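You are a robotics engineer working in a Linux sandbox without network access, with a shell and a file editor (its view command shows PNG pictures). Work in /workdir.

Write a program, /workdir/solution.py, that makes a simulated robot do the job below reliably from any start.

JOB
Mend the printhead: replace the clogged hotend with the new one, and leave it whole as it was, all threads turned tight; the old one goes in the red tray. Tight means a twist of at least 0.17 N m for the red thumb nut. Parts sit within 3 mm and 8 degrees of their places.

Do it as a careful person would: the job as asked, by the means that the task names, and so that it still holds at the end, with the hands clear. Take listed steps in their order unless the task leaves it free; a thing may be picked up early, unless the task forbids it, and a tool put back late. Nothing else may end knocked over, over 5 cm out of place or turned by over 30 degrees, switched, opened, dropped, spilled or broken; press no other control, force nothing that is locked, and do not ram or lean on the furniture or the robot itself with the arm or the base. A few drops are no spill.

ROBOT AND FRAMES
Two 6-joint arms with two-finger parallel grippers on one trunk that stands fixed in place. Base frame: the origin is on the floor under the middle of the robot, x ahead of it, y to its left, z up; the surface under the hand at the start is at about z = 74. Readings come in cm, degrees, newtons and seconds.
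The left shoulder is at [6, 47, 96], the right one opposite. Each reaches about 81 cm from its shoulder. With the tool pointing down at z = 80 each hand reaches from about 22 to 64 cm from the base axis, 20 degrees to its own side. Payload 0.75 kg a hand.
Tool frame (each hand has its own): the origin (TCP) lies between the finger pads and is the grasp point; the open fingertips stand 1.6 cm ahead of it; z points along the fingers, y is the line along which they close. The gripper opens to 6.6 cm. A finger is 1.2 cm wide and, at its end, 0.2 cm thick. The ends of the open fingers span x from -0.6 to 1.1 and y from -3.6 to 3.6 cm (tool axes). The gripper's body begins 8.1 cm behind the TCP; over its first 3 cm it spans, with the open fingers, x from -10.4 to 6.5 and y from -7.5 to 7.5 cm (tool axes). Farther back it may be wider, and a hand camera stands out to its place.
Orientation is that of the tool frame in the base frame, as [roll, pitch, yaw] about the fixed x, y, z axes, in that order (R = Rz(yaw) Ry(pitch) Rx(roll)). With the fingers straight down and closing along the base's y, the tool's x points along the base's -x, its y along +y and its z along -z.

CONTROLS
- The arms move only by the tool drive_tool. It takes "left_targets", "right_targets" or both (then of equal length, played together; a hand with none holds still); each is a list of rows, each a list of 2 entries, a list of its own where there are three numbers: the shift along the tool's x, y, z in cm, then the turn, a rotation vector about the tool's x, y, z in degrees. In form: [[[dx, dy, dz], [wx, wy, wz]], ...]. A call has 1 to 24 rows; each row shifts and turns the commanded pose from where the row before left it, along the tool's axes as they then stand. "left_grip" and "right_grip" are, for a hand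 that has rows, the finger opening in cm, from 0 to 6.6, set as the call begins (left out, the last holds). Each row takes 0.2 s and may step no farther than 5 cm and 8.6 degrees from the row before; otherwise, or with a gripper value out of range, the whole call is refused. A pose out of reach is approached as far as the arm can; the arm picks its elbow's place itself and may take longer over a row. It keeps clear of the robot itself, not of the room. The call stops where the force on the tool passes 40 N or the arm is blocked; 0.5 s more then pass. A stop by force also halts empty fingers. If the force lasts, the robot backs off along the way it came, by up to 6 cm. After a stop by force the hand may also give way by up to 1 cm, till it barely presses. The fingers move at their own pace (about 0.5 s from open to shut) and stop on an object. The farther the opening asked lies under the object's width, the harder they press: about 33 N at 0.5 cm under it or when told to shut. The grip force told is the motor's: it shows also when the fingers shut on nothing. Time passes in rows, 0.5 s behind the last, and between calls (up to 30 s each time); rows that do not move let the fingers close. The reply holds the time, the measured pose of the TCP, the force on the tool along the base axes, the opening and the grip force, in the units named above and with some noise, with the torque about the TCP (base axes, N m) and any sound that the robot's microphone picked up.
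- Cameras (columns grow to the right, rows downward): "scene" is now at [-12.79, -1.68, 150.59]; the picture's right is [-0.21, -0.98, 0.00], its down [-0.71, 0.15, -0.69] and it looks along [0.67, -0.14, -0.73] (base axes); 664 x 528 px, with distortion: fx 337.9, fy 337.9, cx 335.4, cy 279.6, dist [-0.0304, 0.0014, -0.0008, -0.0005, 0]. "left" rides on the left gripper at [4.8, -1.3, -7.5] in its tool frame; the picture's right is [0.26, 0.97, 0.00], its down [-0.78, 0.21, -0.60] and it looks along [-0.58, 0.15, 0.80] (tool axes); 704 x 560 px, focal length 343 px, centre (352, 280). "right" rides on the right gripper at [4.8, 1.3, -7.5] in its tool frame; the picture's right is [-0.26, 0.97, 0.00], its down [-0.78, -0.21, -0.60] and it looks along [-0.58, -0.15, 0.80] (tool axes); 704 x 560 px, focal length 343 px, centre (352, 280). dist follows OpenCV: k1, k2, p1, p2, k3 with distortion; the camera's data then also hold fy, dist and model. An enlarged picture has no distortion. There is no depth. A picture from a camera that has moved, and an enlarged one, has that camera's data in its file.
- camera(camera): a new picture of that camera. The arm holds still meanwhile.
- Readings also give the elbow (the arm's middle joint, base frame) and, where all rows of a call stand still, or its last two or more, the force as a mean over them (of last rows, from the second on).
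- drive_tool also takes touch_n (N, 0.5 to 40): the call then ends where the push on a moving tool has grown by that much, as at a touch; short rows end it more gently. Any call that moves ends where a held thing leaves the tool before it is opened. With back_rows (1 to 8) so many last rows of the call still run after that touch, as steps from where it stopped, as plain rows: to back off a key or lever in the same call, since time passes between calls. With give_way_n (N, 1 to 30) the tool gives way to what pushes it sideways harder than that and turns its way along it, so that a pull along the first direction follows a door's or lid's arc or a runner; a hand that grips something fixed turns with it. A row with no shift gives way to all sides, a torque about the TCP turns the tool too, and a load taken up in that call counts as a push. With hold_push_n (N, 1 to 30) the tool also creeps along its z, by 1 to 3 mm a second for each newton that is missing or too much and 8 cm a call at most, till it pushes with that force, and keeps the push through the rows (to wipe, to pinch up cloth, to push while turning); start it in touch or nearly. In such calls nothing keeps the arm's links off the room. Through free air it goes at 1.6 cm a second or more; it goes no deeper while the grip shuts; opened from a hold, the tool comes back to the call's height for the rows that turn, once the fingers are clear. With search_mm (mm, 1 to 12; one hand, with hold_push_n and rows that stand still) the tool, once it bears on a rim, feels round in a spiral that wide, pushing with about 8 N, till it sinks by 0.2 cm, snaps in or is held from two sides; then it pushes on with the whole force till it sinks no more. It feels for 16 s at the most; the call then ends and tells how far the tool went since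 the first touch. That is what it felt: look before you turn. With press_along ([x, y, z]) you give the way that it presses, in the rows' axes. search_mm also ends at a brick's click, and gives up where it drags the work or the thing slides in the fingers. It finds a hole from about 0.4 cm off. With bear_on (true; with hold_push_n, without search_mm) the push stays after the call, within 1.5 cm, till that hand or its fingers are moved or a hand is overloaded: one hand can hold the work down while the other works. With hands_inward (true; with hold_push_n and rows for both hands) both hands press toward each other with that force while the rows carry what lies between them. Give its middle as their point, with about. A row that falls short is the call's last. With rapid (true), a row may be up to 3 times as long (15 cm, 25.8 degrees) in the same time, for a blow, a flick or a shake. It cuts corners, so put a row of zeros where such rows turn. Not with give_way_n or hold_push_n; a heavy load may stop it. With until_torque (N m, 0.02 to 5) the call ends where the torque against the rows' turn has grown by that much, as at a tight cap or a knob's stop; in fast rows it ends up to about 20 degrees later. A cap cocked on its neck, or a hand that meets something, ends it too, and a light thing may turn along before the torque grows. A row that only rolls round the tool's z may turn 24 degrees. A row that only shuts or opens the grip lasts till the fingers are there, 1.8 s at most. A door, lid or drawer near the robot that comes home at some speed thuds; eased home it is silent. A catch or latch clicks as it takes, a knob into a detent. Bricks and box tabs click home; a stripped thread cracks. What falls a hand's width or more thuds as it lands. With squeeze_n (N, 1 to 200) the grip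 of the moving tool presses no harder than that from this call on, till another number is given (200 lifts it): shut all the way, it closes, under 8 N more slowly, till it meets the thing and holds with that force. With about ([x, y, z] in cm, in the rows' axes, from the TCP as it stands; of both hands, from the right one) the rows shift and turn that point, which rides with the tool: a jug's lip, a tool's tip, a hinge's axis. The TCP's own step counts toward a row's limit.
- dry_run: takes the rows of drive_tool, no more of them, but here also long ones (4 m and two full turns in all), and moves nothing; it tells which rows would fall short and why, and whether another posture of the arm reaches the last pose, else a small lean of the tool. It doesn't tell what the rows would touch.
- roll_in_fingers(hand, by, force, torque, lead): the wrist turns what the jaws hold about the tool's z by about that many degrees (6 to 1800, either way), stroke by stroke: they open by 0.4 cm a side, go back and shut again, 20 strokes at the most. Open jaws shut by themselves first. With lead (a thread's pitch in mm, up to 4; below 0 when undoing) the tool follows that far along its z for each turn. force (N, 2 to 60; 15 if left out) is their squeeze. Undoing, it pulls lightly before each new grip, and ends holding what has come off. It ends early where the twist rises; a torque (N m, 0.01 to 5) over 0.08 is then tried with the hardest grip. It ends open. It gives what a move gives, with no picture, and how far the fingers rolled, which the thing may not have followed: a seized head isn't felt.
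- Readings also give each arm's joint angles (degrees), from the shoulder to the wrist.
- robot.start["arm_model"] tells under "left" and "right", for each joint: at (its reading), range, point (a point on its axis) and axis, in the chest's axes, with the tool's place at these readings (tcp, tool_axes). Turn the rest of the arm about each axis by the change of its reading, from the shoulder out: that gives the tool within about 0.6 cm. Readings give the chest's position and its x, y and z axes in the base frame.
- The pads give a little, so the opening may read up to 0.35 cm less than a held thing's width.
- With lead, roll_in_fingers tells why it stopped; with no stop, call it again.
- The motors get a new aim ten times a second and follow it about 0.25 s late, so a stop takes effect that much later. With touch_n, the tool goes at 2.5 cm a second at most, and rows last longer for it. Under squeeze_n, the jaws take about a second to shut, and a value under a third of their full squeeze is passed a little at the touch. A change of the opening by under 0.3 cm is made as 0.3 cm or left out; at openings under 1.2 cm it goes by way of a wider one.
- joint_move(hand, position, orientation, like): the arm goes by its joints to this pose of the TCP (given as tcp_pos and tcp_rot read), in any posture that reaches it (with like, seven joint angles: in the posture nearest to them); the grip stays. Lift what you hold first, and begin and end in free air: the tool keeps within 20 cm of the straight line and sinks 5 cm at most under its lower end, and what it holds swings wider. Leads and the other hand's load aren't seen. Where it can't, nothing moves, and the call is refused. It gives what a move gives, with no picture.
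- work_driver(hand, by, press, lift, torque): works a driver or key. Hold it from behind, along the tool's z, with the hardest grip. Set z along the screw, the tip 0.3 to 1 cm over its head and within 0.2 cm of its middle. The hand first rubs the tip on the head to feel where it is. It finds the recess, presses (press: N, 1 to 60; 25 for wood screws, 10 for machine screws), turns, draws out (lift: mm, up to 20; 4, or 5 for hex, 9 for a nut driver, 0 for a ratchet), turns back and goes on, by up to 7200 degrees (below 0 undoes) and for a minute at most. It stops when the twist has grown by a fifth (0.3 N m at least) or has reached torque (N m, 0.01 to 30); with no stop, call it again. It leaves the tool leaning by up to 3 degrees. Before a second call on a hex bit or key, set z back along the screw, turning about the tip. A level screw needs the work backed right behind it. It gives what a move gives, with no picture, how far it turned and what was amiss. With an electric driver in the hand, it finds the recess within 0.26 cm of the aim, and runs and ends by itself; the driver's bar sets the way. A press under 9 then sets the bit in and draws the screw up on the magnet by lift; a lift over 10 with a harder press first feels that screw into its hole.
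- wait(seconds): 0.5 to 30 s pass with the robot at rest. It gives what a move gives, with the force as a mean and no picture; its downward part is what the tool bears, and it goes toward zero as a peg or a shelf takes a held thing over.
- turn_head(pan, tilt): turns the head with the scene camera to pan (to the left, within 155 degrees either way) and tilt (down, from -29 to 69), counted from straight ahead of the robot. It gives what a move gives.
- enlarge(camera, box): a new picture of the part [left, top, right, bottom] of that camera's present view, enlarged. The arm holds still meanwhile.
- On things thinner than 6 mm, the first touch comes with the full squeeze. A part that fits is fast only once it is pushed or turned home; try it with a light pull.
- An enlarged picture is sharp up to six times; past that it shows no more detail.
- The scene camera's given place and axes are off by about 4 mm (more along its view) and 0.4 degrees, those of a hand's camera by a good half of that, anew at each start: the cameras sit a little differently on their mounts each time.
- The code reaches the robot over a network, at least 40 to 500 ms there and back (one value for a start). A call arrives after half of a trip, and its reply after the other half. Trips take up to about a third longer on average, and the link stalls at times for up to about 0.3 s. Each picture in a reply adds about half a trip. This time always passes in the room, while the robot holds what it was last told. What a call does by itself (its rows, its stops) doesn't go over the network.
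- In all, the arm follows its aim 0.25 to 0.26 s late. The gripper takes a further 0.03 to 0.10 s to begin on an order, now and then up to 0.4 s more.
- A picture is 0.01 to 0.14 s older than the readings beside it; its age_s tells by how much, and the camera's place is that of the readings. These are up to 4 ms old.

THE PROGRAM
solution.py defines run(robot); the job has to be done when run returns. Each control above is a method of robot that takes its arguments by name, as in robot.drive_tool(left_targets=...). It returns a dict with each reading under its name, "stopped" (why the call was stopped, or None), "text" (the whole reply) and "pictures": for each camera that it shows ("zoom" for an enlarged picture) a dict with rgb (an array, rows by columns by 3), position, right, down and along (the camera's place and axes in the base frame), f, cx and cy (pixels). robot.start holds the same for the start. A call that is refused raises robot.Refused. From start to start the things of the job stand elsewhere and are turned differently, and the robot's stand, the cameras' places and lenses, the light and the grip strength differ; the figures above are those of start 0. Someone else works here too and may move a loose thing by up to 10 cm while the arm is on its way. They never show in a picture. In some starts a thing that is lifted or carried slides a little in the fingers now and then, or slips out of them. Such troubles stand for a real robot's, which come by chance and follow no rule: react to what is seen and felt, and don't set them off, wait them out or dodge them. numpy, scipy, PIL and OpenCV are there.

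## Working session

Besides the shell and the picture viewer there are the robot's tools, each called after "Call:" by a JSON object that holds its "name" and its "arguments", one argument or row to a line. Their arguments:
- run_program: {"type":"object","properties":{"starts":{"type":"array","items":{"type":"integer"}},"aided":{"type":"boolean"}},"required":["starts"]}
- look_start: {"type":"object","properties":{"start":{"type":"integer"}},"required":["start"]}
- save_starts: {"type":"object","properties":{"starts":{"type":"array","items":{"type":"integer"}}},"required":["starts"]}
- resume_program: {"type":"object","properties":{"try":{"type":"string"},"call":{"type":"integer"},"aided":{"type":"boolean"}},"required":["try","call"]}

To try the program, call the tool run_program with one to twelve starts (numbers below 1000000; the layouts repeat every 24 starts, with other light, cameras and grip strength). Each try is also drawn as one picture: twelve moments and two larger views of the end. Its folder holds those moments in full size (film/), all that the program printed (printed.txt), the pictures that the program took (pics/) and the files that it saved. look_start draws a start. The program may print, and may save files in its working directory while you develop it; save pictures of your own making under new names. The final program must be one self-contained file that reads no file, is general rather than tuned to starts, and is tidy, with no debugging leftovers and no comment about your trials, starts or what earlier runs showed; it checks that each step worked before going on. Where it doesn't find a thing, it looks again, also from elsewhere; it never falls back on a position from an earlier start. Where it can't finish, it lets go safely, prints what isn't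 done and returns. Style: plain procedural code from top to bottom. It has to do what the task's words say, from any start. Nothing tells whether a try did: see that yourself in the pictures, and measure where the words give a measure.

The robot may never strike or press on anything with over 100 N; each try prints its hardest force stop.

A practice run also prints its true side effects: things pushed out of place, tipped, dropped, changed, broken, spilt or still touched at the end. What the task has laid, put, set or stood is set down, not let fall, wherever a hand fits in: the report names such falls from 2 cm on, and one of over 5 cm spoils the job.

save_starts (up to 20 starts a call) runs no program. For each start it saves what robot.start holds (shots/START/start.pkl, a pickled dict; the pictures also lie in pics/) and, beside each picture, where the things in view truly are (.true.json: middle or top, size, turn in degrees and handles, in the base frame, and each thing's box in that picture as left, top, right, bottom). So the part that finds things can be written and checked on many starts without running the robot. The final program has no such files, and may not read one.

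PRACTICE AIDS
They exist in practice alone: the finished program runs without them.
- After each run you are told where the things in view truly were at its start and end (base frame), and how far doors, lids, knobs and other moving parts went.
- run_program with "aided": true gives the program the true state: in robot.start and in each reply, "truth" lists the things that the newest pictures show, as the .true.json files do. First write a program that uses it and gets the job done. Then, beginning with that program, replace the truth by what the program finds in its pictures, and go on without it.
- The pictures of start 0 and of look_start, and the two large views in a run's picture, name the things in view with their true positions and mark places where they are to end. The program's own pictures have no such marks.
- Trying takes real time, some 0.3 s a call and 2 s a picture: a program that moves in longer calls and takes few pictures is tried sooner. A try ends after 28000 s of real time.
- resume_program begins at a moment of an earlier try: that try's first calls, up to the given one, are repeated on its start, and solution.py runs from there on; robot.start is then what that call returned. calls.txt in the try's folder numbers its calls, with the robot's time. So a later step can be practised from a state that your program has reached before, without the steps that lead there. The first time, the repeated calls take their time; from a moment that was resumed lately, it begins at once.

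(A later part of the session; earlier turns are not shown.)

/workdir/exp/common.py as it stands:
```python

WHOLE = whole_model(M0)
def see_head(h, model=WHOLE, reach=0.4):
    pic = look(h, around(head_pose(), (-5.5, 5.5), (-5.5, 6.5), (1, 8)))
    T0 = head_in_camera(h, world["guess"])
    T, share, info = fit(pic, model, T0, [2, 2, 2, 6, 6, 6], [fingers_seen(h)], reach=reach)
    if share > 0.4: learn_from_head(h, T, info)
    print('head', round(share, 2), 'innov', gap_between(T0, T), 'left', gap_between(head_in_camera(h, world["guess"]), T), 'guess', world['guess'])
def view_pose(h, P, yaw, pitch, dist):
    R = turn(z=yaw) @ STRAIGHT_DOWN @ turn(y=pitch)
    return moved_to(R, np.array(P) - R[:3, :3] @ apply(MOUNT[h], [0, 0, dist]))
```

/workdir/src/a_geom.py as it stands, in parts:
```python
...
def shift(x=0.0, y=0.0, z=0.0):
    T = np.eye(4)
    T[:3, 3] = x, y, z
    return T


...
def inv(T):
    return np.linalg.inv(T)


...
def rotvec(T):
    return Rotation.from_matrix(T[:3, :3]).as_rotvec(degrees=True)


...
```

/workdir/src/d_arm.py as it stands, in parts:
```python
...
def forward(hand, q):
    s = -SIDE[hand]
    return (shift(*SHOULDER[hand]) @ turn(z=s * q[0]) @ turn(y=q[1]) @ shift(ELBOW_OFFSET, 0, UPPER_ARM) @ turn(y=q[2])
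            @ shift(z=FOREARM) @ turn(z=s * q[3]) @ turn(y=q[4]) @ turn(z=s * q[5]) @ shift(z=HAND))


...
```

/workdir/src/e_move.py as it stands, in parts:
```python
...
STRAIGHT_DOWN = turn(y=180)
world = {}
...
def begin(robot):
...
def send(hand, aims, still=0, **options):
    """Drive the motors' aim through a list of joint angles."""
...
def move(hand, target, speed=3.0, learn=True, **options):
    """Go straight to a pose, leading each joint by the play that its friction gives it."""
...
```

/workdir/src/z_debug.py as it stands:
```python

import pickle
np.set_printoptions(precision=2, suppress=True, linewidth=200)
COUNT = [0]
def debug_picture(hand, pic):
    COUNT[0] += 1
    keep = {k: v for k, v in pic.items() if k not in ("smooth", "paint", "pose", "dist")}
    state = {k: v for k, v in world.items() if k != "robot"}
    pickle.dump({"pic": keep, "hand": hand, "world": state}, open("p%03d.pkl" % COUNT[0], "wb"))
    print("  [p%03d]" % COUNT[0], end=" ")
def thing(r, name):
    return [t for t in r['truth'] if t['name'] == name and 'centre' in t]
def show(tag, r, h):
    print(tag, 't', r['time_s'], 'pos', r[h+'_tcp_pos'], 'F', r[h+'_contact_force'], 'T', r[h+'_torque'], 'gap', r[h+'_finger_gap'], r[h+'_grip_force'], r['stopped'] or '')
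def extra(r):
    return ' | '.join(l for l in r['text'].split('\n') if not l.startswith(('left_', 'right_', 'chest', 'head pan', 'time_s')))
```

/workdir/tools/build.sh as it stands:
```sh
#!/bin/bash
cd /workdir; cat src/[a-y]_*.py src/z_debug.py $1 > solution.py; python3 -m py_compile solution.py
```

```bash
cd /workdir; cat $(ls -d runs/* | tail -1)/printed.txt | cut -c1-260
```

```text
radial wig 0 lag [-0.04  1.81 -1.1  -0.21  0.84  0.12]
   j 1 [-0.09 -0.09 -0.35 -0.35 -0.35 -0.46 -0.54 -0.59 -0.64 -0.83 -0.83 -1.15 -1.09 -1.11 -1.42 -1.45]
   j 2 [0.19 0.19 0.81 0.81 0.81 1.06 1.22 1.31 1.4  1.74 1.74 2.28 2.31 2.29 2.9  2.94]
   j 4 [-0.1  -0.1  -0.46 -0.46 -0.46 -0.64 -0.73 -0.77 -0.82 -0.96 -0.96 -1.18 -1.28 -1.23 -1.52 -1.5 ]
   step mm [0.   1.46 0.   0.   0.41 0.37 0.22 0.22 0.81 0.   1.38 0.81 0.3  1.45 0.28]
radial wig 1 lag [-0.08  1.8  -1.18 -0.21  0.76  0.25]
   j 1 [-0.04 -0.23 -0.25 -0.49 -0.48 -0.56 -0.73 -0.8  -1.15 -1.22 -1.43 -1.46 -1.48 -1.52 -1.74 -1.74]
   j 2 [0.18 0.58 0.53 1.07 1.02 1.25 1.53 1.73 2.23 2.49 2.8  2.93 2.97 3.11 3.44 3.39]
   j 4 [-0.09 -0.35 -0.28 -0.59 -0.49 -0.57 -0.76 -0.83 -1.32 -1.47 -1.58 -1.67 -1.65 -1.8  -1.91 -1.85]
   step mm [0.91 0.41 1.45 0.22 0.88 0.71 0.71 0.73 0.94 0.97 0.41 0.3  0.36 1.04 0.32]
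waist wig 0 lag [ 0.01  0.2  -0.42 -0.33  0.53  0.21]
   j 0 [0.01 0.02 0.02 0.02 0.01 0.01 0.01 0.12 0.12 0.11 0.11 0.11 0.11 0.15 0.21 0.21]
   step mm [0.1  0.   0.   0.1  0.   0.   1.07 0.   1.03 0.1  0.   0.   0.42 0.64 0.  ]
waist wig 1 lag [ 0.    0.48 -0.96 -0.33  0.74  0.03]
   j 0 [ 0.01  0.01  0.01 -0.01 -0.01  0.05  0.09  0.1   0.15  0.14  0.22  0.23  0.23  0.29  0.3   0.34]
   step mm [0.1  0.   0.14 0.   0.5  0.5  0.   0.54 0.14 0.81 0.14 0.   0.59 0.1  0.37]
wrist wig 0 lag [-0.1   1.88 -1.04 -0.34  0.25  0.22]
   j 4 [-0.01 -0.05 -0.05  0.45  0.41  0.41  0.41  0.44  0.41  0.43  0.48  1.16  1.16  1.16  1.16  1.16]
   step mm [0.14 0.   2.2  0.1  0.   0.   0.77 0.14 0.1  0.41 2.48 0.   0.   0.   0.  ]
wrist wig 1 lag [-0.1   1.58 -0.62 -0.37 -0.14  0.21]
   j 4 [0.58 0.85 0.86 0.88 0.87 0.87 1.   0.98 1.09 1.4  1.4  1.41 1.3  1.58 1.58 1.58]
   step mm [0.85 0.37 0.57 0.   0.   0.5  0.45 0.42 0.68 0.14 0.1  0.41 0.93 0.   0.  ]
shoulder wig 0 lag [-0.01  1.93 -0.45 -0.36  0.28  0.34]
   j 1 [ 0.01  0.06 -0.35 -0.51 -0.51 -0.52 -0.52 -0.52 -0.48 -0.49 -0.42 -0.97 -0.99 -0.99 -0.99 -0.95]
   step mm [0.71 3.83 1.41 0.   0.1  0.   0.   0.57 0.3  1.72 3.95 0.64 0.14 0.   0.28]
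shoulder wig 1 lag [ 0.11  1.61 -0.63 -0.26  0.38  0.17]
   j 1 [-0.09 -0.13 -0.16 -0.14 -0.34 -0.38 -0.39 -0.44 -0.46 -0.42 -0.55 -0.52 -0.55 -0.74 -0.74 -0.76]
   step mm [0.33 1.17 0.54 1.76 0.37 0.14 0.87 1.1  1.14 0.55 0.42 0.54 1.73 0.42 1.22]
58 every row is in reach
59 every row is in reach
59.5 every row is in reach
60 every row is in reach
60.3 left hand would fall short: row 1 (row 1: joint 2 at its end (1 is at the shoulder); short by 0.4 cm and 0.0 degrees; no clear posture reaches the last pose from here; it does with the tool turned by [-11.0, -11.0, 0.0] degrees about the base axes)
60.6 left hand would fall short: row 1 (row 1: joint 2 at its end (1 is at the shoulder); short by 0.8 cm and 0.0 degrees; no clear posture reaches the last pose from here; it does with the tool turned by [-11.0, -11.0, 0.0] degrees about the base axes)
```

```bash
cd /workdir; cp exp/common.py exp/e5.py; cat >> exp/e5.py <<'E'
def taus(h, r):
    q = world[h]['read']; T = forward(h, q); out = []
    for j in range(6):
        d = np.zeros(6); d[j] = 0.01
        B = forward(h, q + d)
        v = (B[:3, 3] - T[:3, 3]) / 100 / np.radians(0.01); w = rotvec(B @ inv(T)) / 0.01
        out.append(v @ r[h + '_contact_force'] + w @ r[h + '_torque'])
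    return np.array(out)
def run(robot):
    begin(robot)
    h = 'left'
    move('right', shift(30, -35, 100) @ STRAIGHT_DOWN)
    T = shift(42, 6, 88) @ STRAIGHT_DOWN
    move(h, T)
    arm = world[h]
    for name, dq, pre in (('shoulder', np.array([0, -0.06, 0, 0, 0, 0]), -50), ('wrist', np.array([0, 0, 0, 0, 0.05, 0]), -50), ('waist', np.array([0.03, 0, 0, 0, 0, 0]), -50)):
        send(h, [arm['aim'] + dq * pre])
        a0 = arm['aim'].copy(); r0 = arm['read'].copy(); print(name, 'lag', r0 - a0)
        for i in range(34):
            r = send(h, [arm['aim'] + dq], still=5)
            print(i, arm['read'] - r0, taus(h, r), r[h + '_tcp_pos'])
        move(h, T)
    for i in range(6):
        r = send(h, [], still=5); print('still', arm['read'] - r0, taus(h, r), r[h + '_tcp_pos'])
E
tools/build.sh exp/e5.py
```

```text
(no output)
```

Call:
{"name": "run_program", "arguments": {
  "starts": [1]
}}

```text
start 1: the program ran to its end; ended at 217 s after 116 calls; force stops 0; side effects: none; picture: runs/007_start1/film.png
truly, at the start (base frame, cm): printhead middle [38.2, 3.9, 77.1], turned -51.0 degrees; new hotend middle [36.0, 35.4, 75.7], turned 39.0 degrees; fan cover middle [38.1, 3.9, 78.1], turned -51.0 degrees; red thumb nut middle [37.4, 7.2, 80.6], turned -51.0 degrees; red thumb nut middle [41.3, 2.4, 80.6], turned -51.0 degrees; clogged hotend middle [37.5, 3.4, 77.4], turned -51.0 degrees; red tray top [44.9, -19.3, 74.4], turned -56.0 degrees; spares board middle [36.3, 33.9, 75.1], turned -101.0 degrees; red tray middle [44.9, -19.3, 75.2], turned -56.0 degrees
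truly, at the end (base frame, cm): printhead middle [38.2, 3.9, 77.1], turned -51.0 degrees; new hotend middle [36.0, 35.4, 75.7], turned 39.0 degrees; fan cover middle [38.1, 3.9, 78.1], turned -51.0 degrees; red thumb nut middle [37.4, 7.2, 80.6], turned -51.0 degrees; red thumb nut middle [41.3, 2.4, 80.6], turned -51.0 degrees; clogged hotend middle [37.5, 3.4, 77.4], turned -51.0 degrees; red tray top [44.9, -19.3, 74.4], turned -56.0 degrees; red tray middle [44.9, -19.3, 75.2], turned -56.0 degrees; printhead leaflet middle [73.4, 4.4, 87.3], turned -76.0 degrees; spares board middle [36.3, 33.9, 75.1], turned -101.0 degrees; orange t-shirt middle [61.1, -52.2, 77.6], its own corners (two of the hem, then the upper outer ends) [[61.5, -60.1, 74.5], [60.7, -52.9, 74.5], [70.9, -47.3, 74.5], [53.4, -57.7, 74.5]], the middle of its top edge [63.3, -43.8, 74.9], 21% lying open; laundry bin middle [62.0, -52.5, 78.2], turned 0.0 degrees
[ 0.27  0.07 -0.28  0.01  0.38  0.01] [ 0.14  2.14  1.98  0.05  0.65 -0.  ] [42.92, 7.12, 88.08]
16 [ 0.29  0.05 -0.25  0.    0.37 -0.06] [-0.3   1.47  1.05 -0.11  0.17 -0.01] [42.9, 7.11, 88.08]
17 [ 0.29  0.05 -0.25  0.    0.37 -0.06] [ 0.    1.44  1.12 -0.    0.25  0.  ] [42.9, 7.11, 88.08]
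18 [ 0.29  0.05 -0.25  0.    0.37 -0.06] [0.15 1.45 1.2  0.09 0.34 0.01] [42.9, 7.11, 88.08]
19 [ 0.4  -0.   -0.13  0.04  0.26 -0.06] [-0.08  1.48  1.23  0.04  0.3   0.02] [42.81, 7.04, 88.07]
20 [ 0.4  -0.   -0.13  0.04  0.26 -0.06] [-0.21  1.35  1.31 -0.08  0.46  0.01] [42.81, 7.04, 88.07]
21 [ 0.4  -0.   -0.13  0.04  0.26 -0.06] [-0.15  1.34  1.2  -0.02  0.35  0.02] [42.81, 7.04, 88.07]
22 [ 0.4  -0.   -0.13  0.04  0.26 -0.06] [ 0.28  1.4   1.25  0.13  0.36 -0.03] [42.81, 7.04, 88.07]
23 [ 0.4  -0.01 -0.14  0.04  0.28 -0.06] [0.23 1.62 1.35 0.15 0.35 0.02] [42.81, 7.04, 88.08]
24 [ 0.4  -0.01 -0.14  0.04  0.28 -0.06] [ 0.19  2.16  1.64  0.07  0.35 -0.02] [42.81, 7.04, 88.08]
25 [ 0.56  0.08 -0.31  0.04  0.36 -0.  ] [-0.18  1.65  1.34 -0.08  0.32 -0.07] [42.72, 6.91, 88.08]
26 [ 0.56  0.08 -0.31  0.04  0.36 -0.  ] [ 0.41  1.88  1.46  0.15  0.32 -0.04] [42.72, 6.91, 88.08]
27 [ 0.57  0.02 -0.19  0.04  0.26  0.06] [ 0.03  2.07  1.53  0.04  0.28 -0.01] [42.71, 6.91, 88.08]
28 [ 0.59 -0.   -0.14  0.11 -0.16 -0.07] [-0.   -0.21 -2.32 -0.08 -2.   -0.03] [42.76, 6.79, 88.07]
29 [ 0.59 -0.01 -0.15  0.11 -0.14 -0.07] [ 0.19 -0.1  -2.4  -0.03 -2.14 -0.01] [42.76, 6.79, 88.08]
30 [ 0.59 -0.01 -0.15  0.11 -0.14 -0.07] [-0.09 -0.29 -2.38 -0.09 -2.03  0.02] [42.76, 6.79, 88.08]
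31 [ 0.59 -0.01 -0.15  0.11 -0.14 -0.07] [ 0.08 -0.44 -2.49 -0.05 -2.04  0.04] [42.76, 6.79, 88.08]
32 [ 0.69 -0.03 -0.1   0.11 -0.17 -0.17] [ 0.13 -0.35 -2.26 -0.06 -1.89 -0.  ] [42.68, 6.73, 88.08]
33 [ 0.69 -0.03 -0.1   0.11 -0.17 -0.17] [-0.27 -0.53 -2.43 -0.21 -1.95 -0.  ] [42.68, 6.73, 88.08]
still [ 1.42 -0.02 -0.16  1.01 -0.65 -0.12] [-0.04 -1.32 -3.7  -0.07 -2.7  -0.01] [42.06, 5.92, 88.09]
still [ 1.42 -0.02 -0.16  1.01 -0.65 -0.12] [ 0.27 -0.68 -3.15  0.03 -2.49 -0.02] [42.06, 5.92, 88.09]
still [ 1.42 -0.02 -0.16  1.01 -0.65 -0.12] [ 0.06 -0.78 -3.24 -0.09 -2.56 -0.05] [42.06, 5.92, 88.09]
still [ 1.42 -0.02 -0.16  1.01 -0.65 -0.12] [-0.43 -0.76 -3.24 -0.26 -2.58 -0.02] [42.06, 5.92, 88.09]
still [ 1.42 -0.02 -0.16  1.01 -0.65 -0.12] [-0.15 -0.26 -2.97 -0.16 -2.54 -0.  ] [42.06, 5.92, 88.09]
still [ 1.42 -0.02 -0.16  1.01 -0.65 -0.12] [ 0.31 -0.65 -3.22  0.04 -2.61 -0.  ] [42.06, 5.92, 88.09]
```

```bash
cd /workdir; cat $(ls -d runs/* | tail -1)/printed.txt | cut -c1-260
```

```text
shoulder lag [-0.03 -0.24  0.05 -0.34  0.28  0.08]
0 [-0.01 -0.01  0.05 -0.   -0.05 -0.01] [0.22 0.42 1.78 0.18 1.58 0.02] [41.51, 6.36, 84.85]
1 [-0.01  0.05 -0.02 -0.    0.01 -0.01] [-0.06  2.09  3.64  0.04  2.33  0.01] [41.51, 6.36, 84.83]
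2 [ 0.02  0.23 -0.46  0.03  0.14  0.01] [-0.36  0.69  2.02 -0.08  1.51 -0.  ] [41.57, 6.24, 84.88]
3 [ 0.01  0.23 -0.52  0.03  0.2   0.  ] [ 0.06  1.43  3.48  0.07  2.45 -0.03] [41.58, 6.24, 84.91]
4 [ 0.01  0.28 -0.76 -0.    0.36  0.01] [0.06 1.37 3.42 0.06 2.45 0.01] [41.62, 6.21, 84.98]
5 [ 0.01  0.29 -0.93  0.03  0.6  -0.  ] [-0.19  1.17  3.17 -0.04  2.31 -0.  ] [41.61, 6.21, 85.06]
6 [ 0.01  0.32 -0.94  0.11  0.2  -0.  ] [-0.18  0.1   0.77 -0.09  0.68  0.  ] [41.68, 6.09, 85.03]
7 [-0.    0.3  -0.9   0.11  0.18 -0.01] [0.12 0.28 1.37 0.03 1.06 0.  ] [41.68, 6.1, 85.03]
8 [-0.    0.3  -0.9   0.11  0.18 -0.01] [ 0.59  1.05  1.94  0.18  1.19 -0.02] [41.68, 6.1, 85.03]
9 [ 0.    0.35 -0.98  0.11  0.39 -0.01] [-0.5   1.34  2.05 -0.21  1.14 -0.01] [41.65, 6.13, 85.03]
10 [-0.01  0.28 -1.1   0.12  0.65  0.03] [0.2  1.07 2.74 0.1  1.95 0.01] [41.64, 6.15, 85.16]
11 [ 0.    0.23 -1.04  0.01  0.2   0.01] [-0.19 -1.03 -1.98  0.   -1.26 -0.01] [41.75, 6.06, 85.17]
12 [ 0.01  0.21 -1.01  0.01  0.18  0.02] [ 0.06 -0.75 -1.65  0.13 -1.07  0.  ] [41.74, 6.06, 85.17]
13 [ 0.    0.23 -1.04  0.01  0.2   0.01] [-0.52 -0.59 -0.82 -0.13 -0.48  0.01] [41.75, 6.06, 85.17]
14 [ 0.    0.23 -1.04  0.01  0.2   0.01] [-0.2  -0.63 -0.94 -0.   -0.57  0.01] [41.75, 6.06, 85.17]
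15 [ 0.    0.23 -1.04  0.01  0.2   0.01] [-0.2  -0.33 -0.51  0.02 -0.4   0.04] [41.75, 6.06, 85.17]
16 [-0.01  0.23 -1.05  0.05  0.28 -0.01] [-0.18  0.62  0.24 -0.01 -0.21 -0.01] [41.73, 6.08, 85.17]
17 [ 0.    0.21 -1.    0.02  0.41 -0.  ] [-0.06  1.48  1.9   0.1   0.95  0.04] [41.69, 6.13, 85.17]
18 [ 0.    0.32 -1.28  0.04  0.14  0.  ] [-0.06 -0.56 -2.33 -0.1  -1.83 -0.05] [41.82, 5.97, 85.2]
19 [-0.01  0.36 -1.27  0.05  0.2  -0.01] [-0.31 -1.28 -2.98 -0.09 -2.1  -0.  ] [41.8, 6.0, 85.15]
20 [-0.01  0.36 -1.27  0.05  0.2  -0.01] [-0.39 -0.13 -1.14 -0.15 -1.    0.  ] [41.8, 6.0, 85.15]
21 [-0.01  0.36 -1.27  0.05  0.2  -0.01] [ 0.44  0.18 -0.99  0.11 -1.11 -0.04] [41.8, 6.0, 85.15]
22 [-0.01  0.36 -1.27  0.05  0.2  -0.01] [-0.24  0.36 -0.76 -0.13 -0.97 -0.03] [41.8, 6.0, 85.15]
23 [-0.    0.33 -1.2   0.05  0.16 -0.01] [-0.2   0.14 -0.87 -0.08 -1.05 -0.02] [41.79, 6.01, 85.15]
24 [-0.    0.33 -1.2   0.05  0.16 -0.01] [ 0.1   0.29 -0.65  0.03 -0.9   0.01] [41.79, 6.01, 85.15]
25 [ 0.01  0.28 -1.09  0.02  0.32  0.01] [-0.16  0.72 -0.61 -0.08 -0.89 -0.02] [41.73, 6.08, 85.15]
26 [ 0.01  0.27 -1.1   0.02  0.33  0.01] [-0.08  1.72  1.57 -0.03  0.51 -0.01] [41.73, 6.08, 85.16]
27 [ 0.01  0.27 -1.1   0.02  0.33  0.01] [-0.47  1.14  1.19 -0.22  0.45 -0.02] [41.73, 6.08, 85.16]
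28 [-0.01  0.29 -1.21  0.06  0.51 -0.01] [-0.35  1.99  1.77 -0.11  0.53  0.  ] [41.72, 6.09, 85.2]
29 [-0.    0.3  -1.24  0.02  0.56 -0.  ] [0.42 1.66 1.18 0.12 0.17 0.  ] [41.72, 6.1, 85.2]
30 [-0.01  0.28 -1.2   0.14  0.54 -0.07] [-0.15  1.38 -0.1  -0.15 -0.77  0.01] [41.69, 6.08, 85.2]
31 [-0.01  0.28 -1.2   0.14  0.54 -0.07] [ 0.6   0.85 -0.37  0.17 -0.74 -0.02] [41.69, 6.08, 85.2]
32 [-0.02  0.3  -1.24  0.14  0.55 -0.08] [ 0.35  1.11 -0.14  0.03 -0.74  0.04] [41.7, 6.08, 85.2]
33 [-0.01  0.23 -1.41  0.14  0.68 -0.07] [-0.28  2.16  1.72 -0.16  0.42 -0.02] [41.73, 6.04, 85.36]
wrist lag [-0.15  2.03 -1.6  -0.21  1.19  0.03]
0 [-0.01  0.01 -0.03 -0.01 -0.27 -0.01] [ 0.13 -0.49 -3.12  0.15 -2.58  0.01] [43.19, 5.55, 87.88]
1 [-0.01  0.01 -0.03 -0.01 -0.27 -0.01] [-0.35 -0.98 -3.73 -0.04 -2.89 -0.03] [43.19, 5.55, 87.88]
2 [-0.01  0.01 -0.03 -0.01 -0.27 -0.01] [-0.18 -0.43 -3.02  0.03 -2.5   0.04] [43.19, 5.55, 87.88]
3 [-0.01  0.01 -0.03 -0.01 -0.27 -0.01] [ 0.03 -0.9  -3.5   0.08 -2.75  0.  ] [43.19, 5.55, 87.88]
4 [-0.01  0.   -0.04 -0.01 -0.26 -0.01] [-0.04  0.26 -1.97 -0.04 -1.98  0.01] [43.19, 5.55, 87.89]
5 [-0.01  0.   -0.04 -0.01 -0.26 -0.01] [-0.19 -0.32 -2.42 -0.05 -2.13 -0.01] [43.19, 5.55, 87.89]
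6 [-0.01  0.   -0.04 -0.01 -0.26 -0.01] [-0.09  0.23 -1.98 -0.03 -1.99 -0.01] [43.19, 5.55, 87.89]
7 [-0.01  0.   -0.04 -0.01 -0.26 -0.01] [-0.07  0.06 -2.23 -0.04 -2.14 -0.02] [43.19, 5.55, 87.89]
8 [-0.01  0.   -0.04 -0.01 -0.26 -0.01] [ 0.21 -0.51 -2.53  0.08 -2.12  0.02] [43.19, 5.55, 87.89]
9 [-0.01  0.01  0.13 -0.   -0.2  -0.02] [-0.24  0.54 -1.55 -0.05 -1.82  0.03] [43.13, 5.62, 87.8]
10 [-0.01  0.01  0.13 -0.   -0.2  -0.02] [-0.11  0.37 -1.78 -0.09 -1.95 -0.01] [43.13, 5.62, 87.8]
11 [-0.01  0.01  0.13 -0.   -0.2  -0.02] [-0.34  0.46 -1.86 -0.13 -2.05 -0.03] [43.13, 5.62, 87.8]
12 [-0.01  0.01  0.13 -0.   -0.2  -0.02] [ 0.11  0.03 -1.72  0.04 -1.72  0.01] [43.13, 5.62, 87.8]
13 [-0.01  0.01  0.13 -0.   -0.2  -0.02] [ 0.04  0.17 -1.84 -0.01 -1.9  -0.03] [43.13, 5.62, 87.8]
14 [-0.01 -0.11  0.31 -0.   -0.27 -0.01] [-0.1  -0.5  -3.47 -0.05 -3.   -0.  ] [43.1, 5.65, 87.82]
15 [-0.   -0.11  0.1  -0.11  0.59  0.02] [0.21 1.89 1.69 0.14 0.52 0.01] [42.98, 5.82, 87.91]
16 [-0.   -0.11  0.1  -0.11  0.59  0.02] [ 0.18  1.9   1.82  0.15  0.65 -0.02] [42.98, 5.82, 87.91]
17 [-0.   -0.11  0.1  -0.11  0.59  0.02] [-0.18  1.86  1.56 -0.01  0.42  0.  ] [42.98, 5.82, 87.91]
18 [-0.   -0.11  0.1  -0.11  0.59  0.02] [-0.11  0.73 -0.55  0.04 -0.89  0.02] [42.98, 5.82, 87.91]
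19 [-0.   -0.11  0.1  -0.11  0.59  0.02] [ 0.61  0.79 -0.64  0.28 -1.01 -0.02] [42.98, 5.82, 87.91]
20 [ 0.03 -0.1   0.09 -0.11  0.59  0.1 ] [-0.29  0.5  -1.48 -0.04 -1.6  -0.01] [42.96, 5.8, 87.91]
21 [ 0.03 -0.1   0.09 -0.11  0.59  0.1 ] [ 0.2   0.41 -1.5   0.16 -1.56  0.02] [42.96, 5.8, 87.91]
22 [ 0.03 -0.1   0.09 -0.11  0.59  0.1 ] [-0.17  0.19 -1.99 -0.1  -2.01 -0.01] [42.96, 5.8, 87.91]
23 [ 0.03 -0.1   0.09 -0.11  0.59  0.1 ] [-0.16 -0.18 -2.43 -0.11 -2.24 -0.01] [42.96, 5.8, 87.91]
24 [ 0.03 -0.1   0.09 -0.11  0.59  0.1 ] [-0.22 -0.49 -2.38 -0.11 -2.05 -0.  ] [42.96, 5.8, 87.91]
25 [ 0.03 -0.1   0.09 -0.11  0.59  0.1 ] [-0.18  0.05 -2.18 -0.08 -2.11 -0.01] [42.96, 5.8, 87.91]
26 [ 0.03 -0.1   0.09 -0.11  0.59  0.1 ] [-0.21 -0.25 -2.5  -0.09 -2.28 -0.01] [42.96, 5.8, 87.91]
27 [ 0.03 -0.1   0.09 -0.11  0.59  0.1 ] [-0.15  0.25 -2.24 -0.1  -2.28 -0.03] [42.96, 5.8, 87.91]
28 [ 0.04 -0.16  0.14 -0.18  1.11  0.17] [0.23 1.98 1.75 0.11 0.51 0.  ] [42.84, 5.95, 87.94]
29 [ 0.04 -0.16  0.14 -0.18  1.11  0.17] [-0.39  1.91  1.63 -0.14  0.44 -0.06] [42.84, 5.95, 87.94]
30 [ 0.04 -0.16  0.14 -0.18  1.11  0.17] [ 0.03  2.08  1.9   0.04  0.61 -0.02] [42.84, 5.95, 87.94]
31 [ 0.04 -0.16  0.14 -0.18  1.11  0.17] [0.14 2.06 1.91 0.16 0.65 0.02] [42.84, 5.95, 87.94]
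32 [ 0.04 -0.16  0.14 -0.18  1.11  0.17] [-0.49  0.72 -0.36 -0.11 -0.69  0.03] [42.84, 5.95, 87.94]
33 [ 0.08 -0.18  0.17 -0.18  1.1   0.21] [-0.13  0.31 -1.55  0.03 -1.56 -0.01] [42.81, 5.93, 87.94]
waist lag [ 0.03  2.14 -1.81 -0.44  0.98  0.18]
0 [-0.01  0.02 -0.03 -0.    0.01 -0.01] [ 0.39  1.5   0.55  0.2  -0.35  0.02] [43.13, 7.28, 88.0]
1 [-0.01  0.02 -0.03 -0.    0.01 -0.01] [ 0.09  1.76  0.74  0.13 -0.32  0.02] [43.13, 7.28, 88.0]
2 [-0.02  0.06 -0.1   0.04  0.13 -0.03] [-0.1   1.53  0.95  0.06  0.01  0.04] [43.12, 7.29, 88.0]
3 [-0.02  0.06 -0.1   0.04  0.13 -0.03] [-0.28  1.99  1.2  -0.01 -0.01  0.03] [43.12, 7.29, 88.0]
4 [-0.02  0.06 -0.1   0.04  0.13 -0.03] [-0.06  1.74  1.06  0.06  0.    0.  ] [43.12, 7.29, 88.0]
5 [ 0.02  0.06 -0.11  0.04  0.13 -0.03] [-0.34  0.83 -0.44 -0.04 -0.9   0.  ] [43.09, 7.26, 88.0]
6 [ 0.02  0.06 -0.11  0.04  0.13 -0.03] [ 0.11  0.76 -0.69  0.08 -1.13 -0.01] [43.09, 7.26, 88.0]
7 [ 0.07  0.02 -0.06  0.04  0.12 -0.04] [-0.19  0.87 -0.55  0.02 -1.    0.02] [43.05, 7.24, 88.01]
8 [ 0.07  0.02 -0.06  0.04  0.12 -0.04] [ 0.15  1.02 -0.43  0.08 -0.99  0.  ] [43.05, 7.24, 88.01]
9 [ 0.11  0.03 -0.07  0.04  0.12  0.06] [ 0.03  0.71 -0.6   0.07 -1.01 -0.04] [43.02, 7.21, 88.01]
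10 [ 0.18  0.09 -0.17  0.04  0.16  0.12] [-0.48  0.63 -0.84 -0.1  -1.09  0.02] [42.99, 7.15, 88.0]
11 [ 0.21  0.1  -0.18  0.04  0.17  0.1 ] [-0.25  0.47 -0.77 -0.04 -1.06  0.  ] [42.97, 7.13, 88.0]
12 [ 0.21  0.1  -0.18  0.04  0.17  0.1 ] [ 0.21  0.77 -0.6   0.13 -1.03  0.  ] [42.97, 7.13, 88.0]
13 [ 0.24  0.02 -0.04  0.04  0.1  -0.02] [ 0.18  0.9  -0.03  0.05 -0.59  0.01] [42.93, 7.13, 88.0]
14 [ 0.27  0.07 -0.28  0.01  0.38  0.01] [-0.3   1.94  1.76 -0.08  0.55  0.  ] [42.92, 7.12, 88.08]
15 [ 0.27  0.07 -0.28  0.01  0.38  0.01] [ 0.14  2.14  1.98  0.05  0.65 -0.  ] [42.92, 7.12, 88.08]
16 [ 0.29  0.05 -0.25  0.    0.37 -0.06] [-0.3   1.47  1.05 -0.11  0.17 -0.01] [42.9, 7.11, 88.08]
17 [ 0.29  0.05 -0.25  0.    0.37 -0.06] [ 0.    1.44  1.12 -0.    0.25  0.  ] [42.9, 7.11, 88.08]
18 [ 0.29  0.05 -0.25  0.    0.37 -0.06] [0.15 1.45 1.2  0.09 0.34 0.01] [42.9, 7.11, 88.08]
19 [ 0.4  -0.   -0.13  0.04  0.26 -0.06] [-0.08  1.48  1.23  0.04  0.3   0.02] [42.81, 7.04, 88.07]
20 [ 0.4  -0.   -0.13  0.04  0.26 -0.06] [-0.21  1.35  1.31 -0.08  0.46  0.01] [42.81, 7.04, 88.07]
21 [ 0.4  -0.   -0.13  0.04  0.26 -0.06] [-0.15  1.34  1.2  -0.02  0.35  0.02] [42.81, 7.04, 88.07]
22 [ 0.4  -0.   -0.13  0.04  0.26 -0.06] [ 0.28  1.4   1.25  0.13  0.36 -0.03] [42.81, 7.04, 88.07]
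23 [ 0.4  -0.01 -0.14  0.04  0.28 -0.06] [0.23 1.62 1.35 0.15 0.35 0.02] [42.81, 7.04, 88.08]
24 [ 0.4  -0.01 -0.14  0.04  0.28 -0.06] [ 0.19  2.16  1.64  0.07  0.35 -0.02] [42.81, 7.04, 88.08]
25 [ 0.56  0.08 -0.31  0.04  0.36 -0.  ] [-0.18  1.65  1.34 -0.08  0.32 -0.07] [42.72, 6.91, 88.08]
26 [ 0.56  0.08 -0.31  0.04  0.36 -0.  ] [ 0.41  1.88  1.46  0.15  0.32 -0.04] [42.72, 6.91, 88.08]
27 [ 0.57  0.02 -0.19  0.04  0.26  0.06] [ 0.03  2.07  1.53  0.04  0.28 -0.01] [42.71, 6.91, 88.08]
28 [ 0.59 -0.   -0.14  0.11 -0.16 -0.07] [-0.   -0.21 -2.32 -0.08 -2.   -0.03] [42.76, 6.79, 88.07]
29 [ 0.59 -0.01 -0.15  0.11 -0.14 -0.07] [ 0.19 -0.1  -2.4  -0.03 -2.14 -0.01] [42.76, 6.79, 88.08]
30 [ 0.59 -0.01 -0.15  0.11 -0.14 -0.07] [-0.09 -0.29 -2.38 -0.09 -2.03  0.02] [42.76, 6.79, 88.08]
31 [ 0.59 -0.01 -0.15  0.11 -0.14 -0.07] [ 0.08 -0.44 -2.49 -0.05 -2.04  0.04] [42.76, 6.79, 88.08]
32 [ 0.69 -0.03 -0.1   0.11 -0.17 -0.17] [ 0.13 -0.35 -2.26 -0.06 -1.89 -0.  ] [42.68, 6.73, 88.08]
33 [ 0.69 -0.03 -0.1   0.11 -0.17 -0.17] [-0.27 -0.53 -2.43 -0.21 -1.95 -0.  ] [42.68, 6.73, 88.08]
still [ 1.42 -0.02 -0.16  1.01 -0.65 -0.12] [-0.04 -1.32 -3.7  -0.07 -2.7  -0.01] [42.06, 5.92, 88.09]
still [ 1.42 -0.02 -0.16  1.01 -0.65 -0.12] [ 0.27 -0.68 -3.15  0.03 -2.49 -0.02] [42.06, 5.92, 88.09]
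still [ 1.42 -0.02 -0.16  1.01 -0.65 -0.12] [ 0.06 -0.78 -3.24 -0.09 -2.56 -0.05] [42.06, 5.92, 88.09]
still [ 1.42 -0.02 -0.16  1.01 -0.65 -0.12] [-0.43 -0.76 -3.24 -0.26 -2.58 -0.02] [42.06, 5.92, 88.09]
still [ 1.42 -0.02 -0.16  1.01 -0.65 -0.12] [-0.15 -0.26 -2.97 -0.16 -2.54 -0.  ] [42.06, 5.92, 88.09]
still [ 1.42 -0.02 -0.16  1.01 -0.65 -0.12] [ 0.31 -0.65 -3.22  0.04 -2.61 -0.  ] [42.06, 5.92, 88.09]
```

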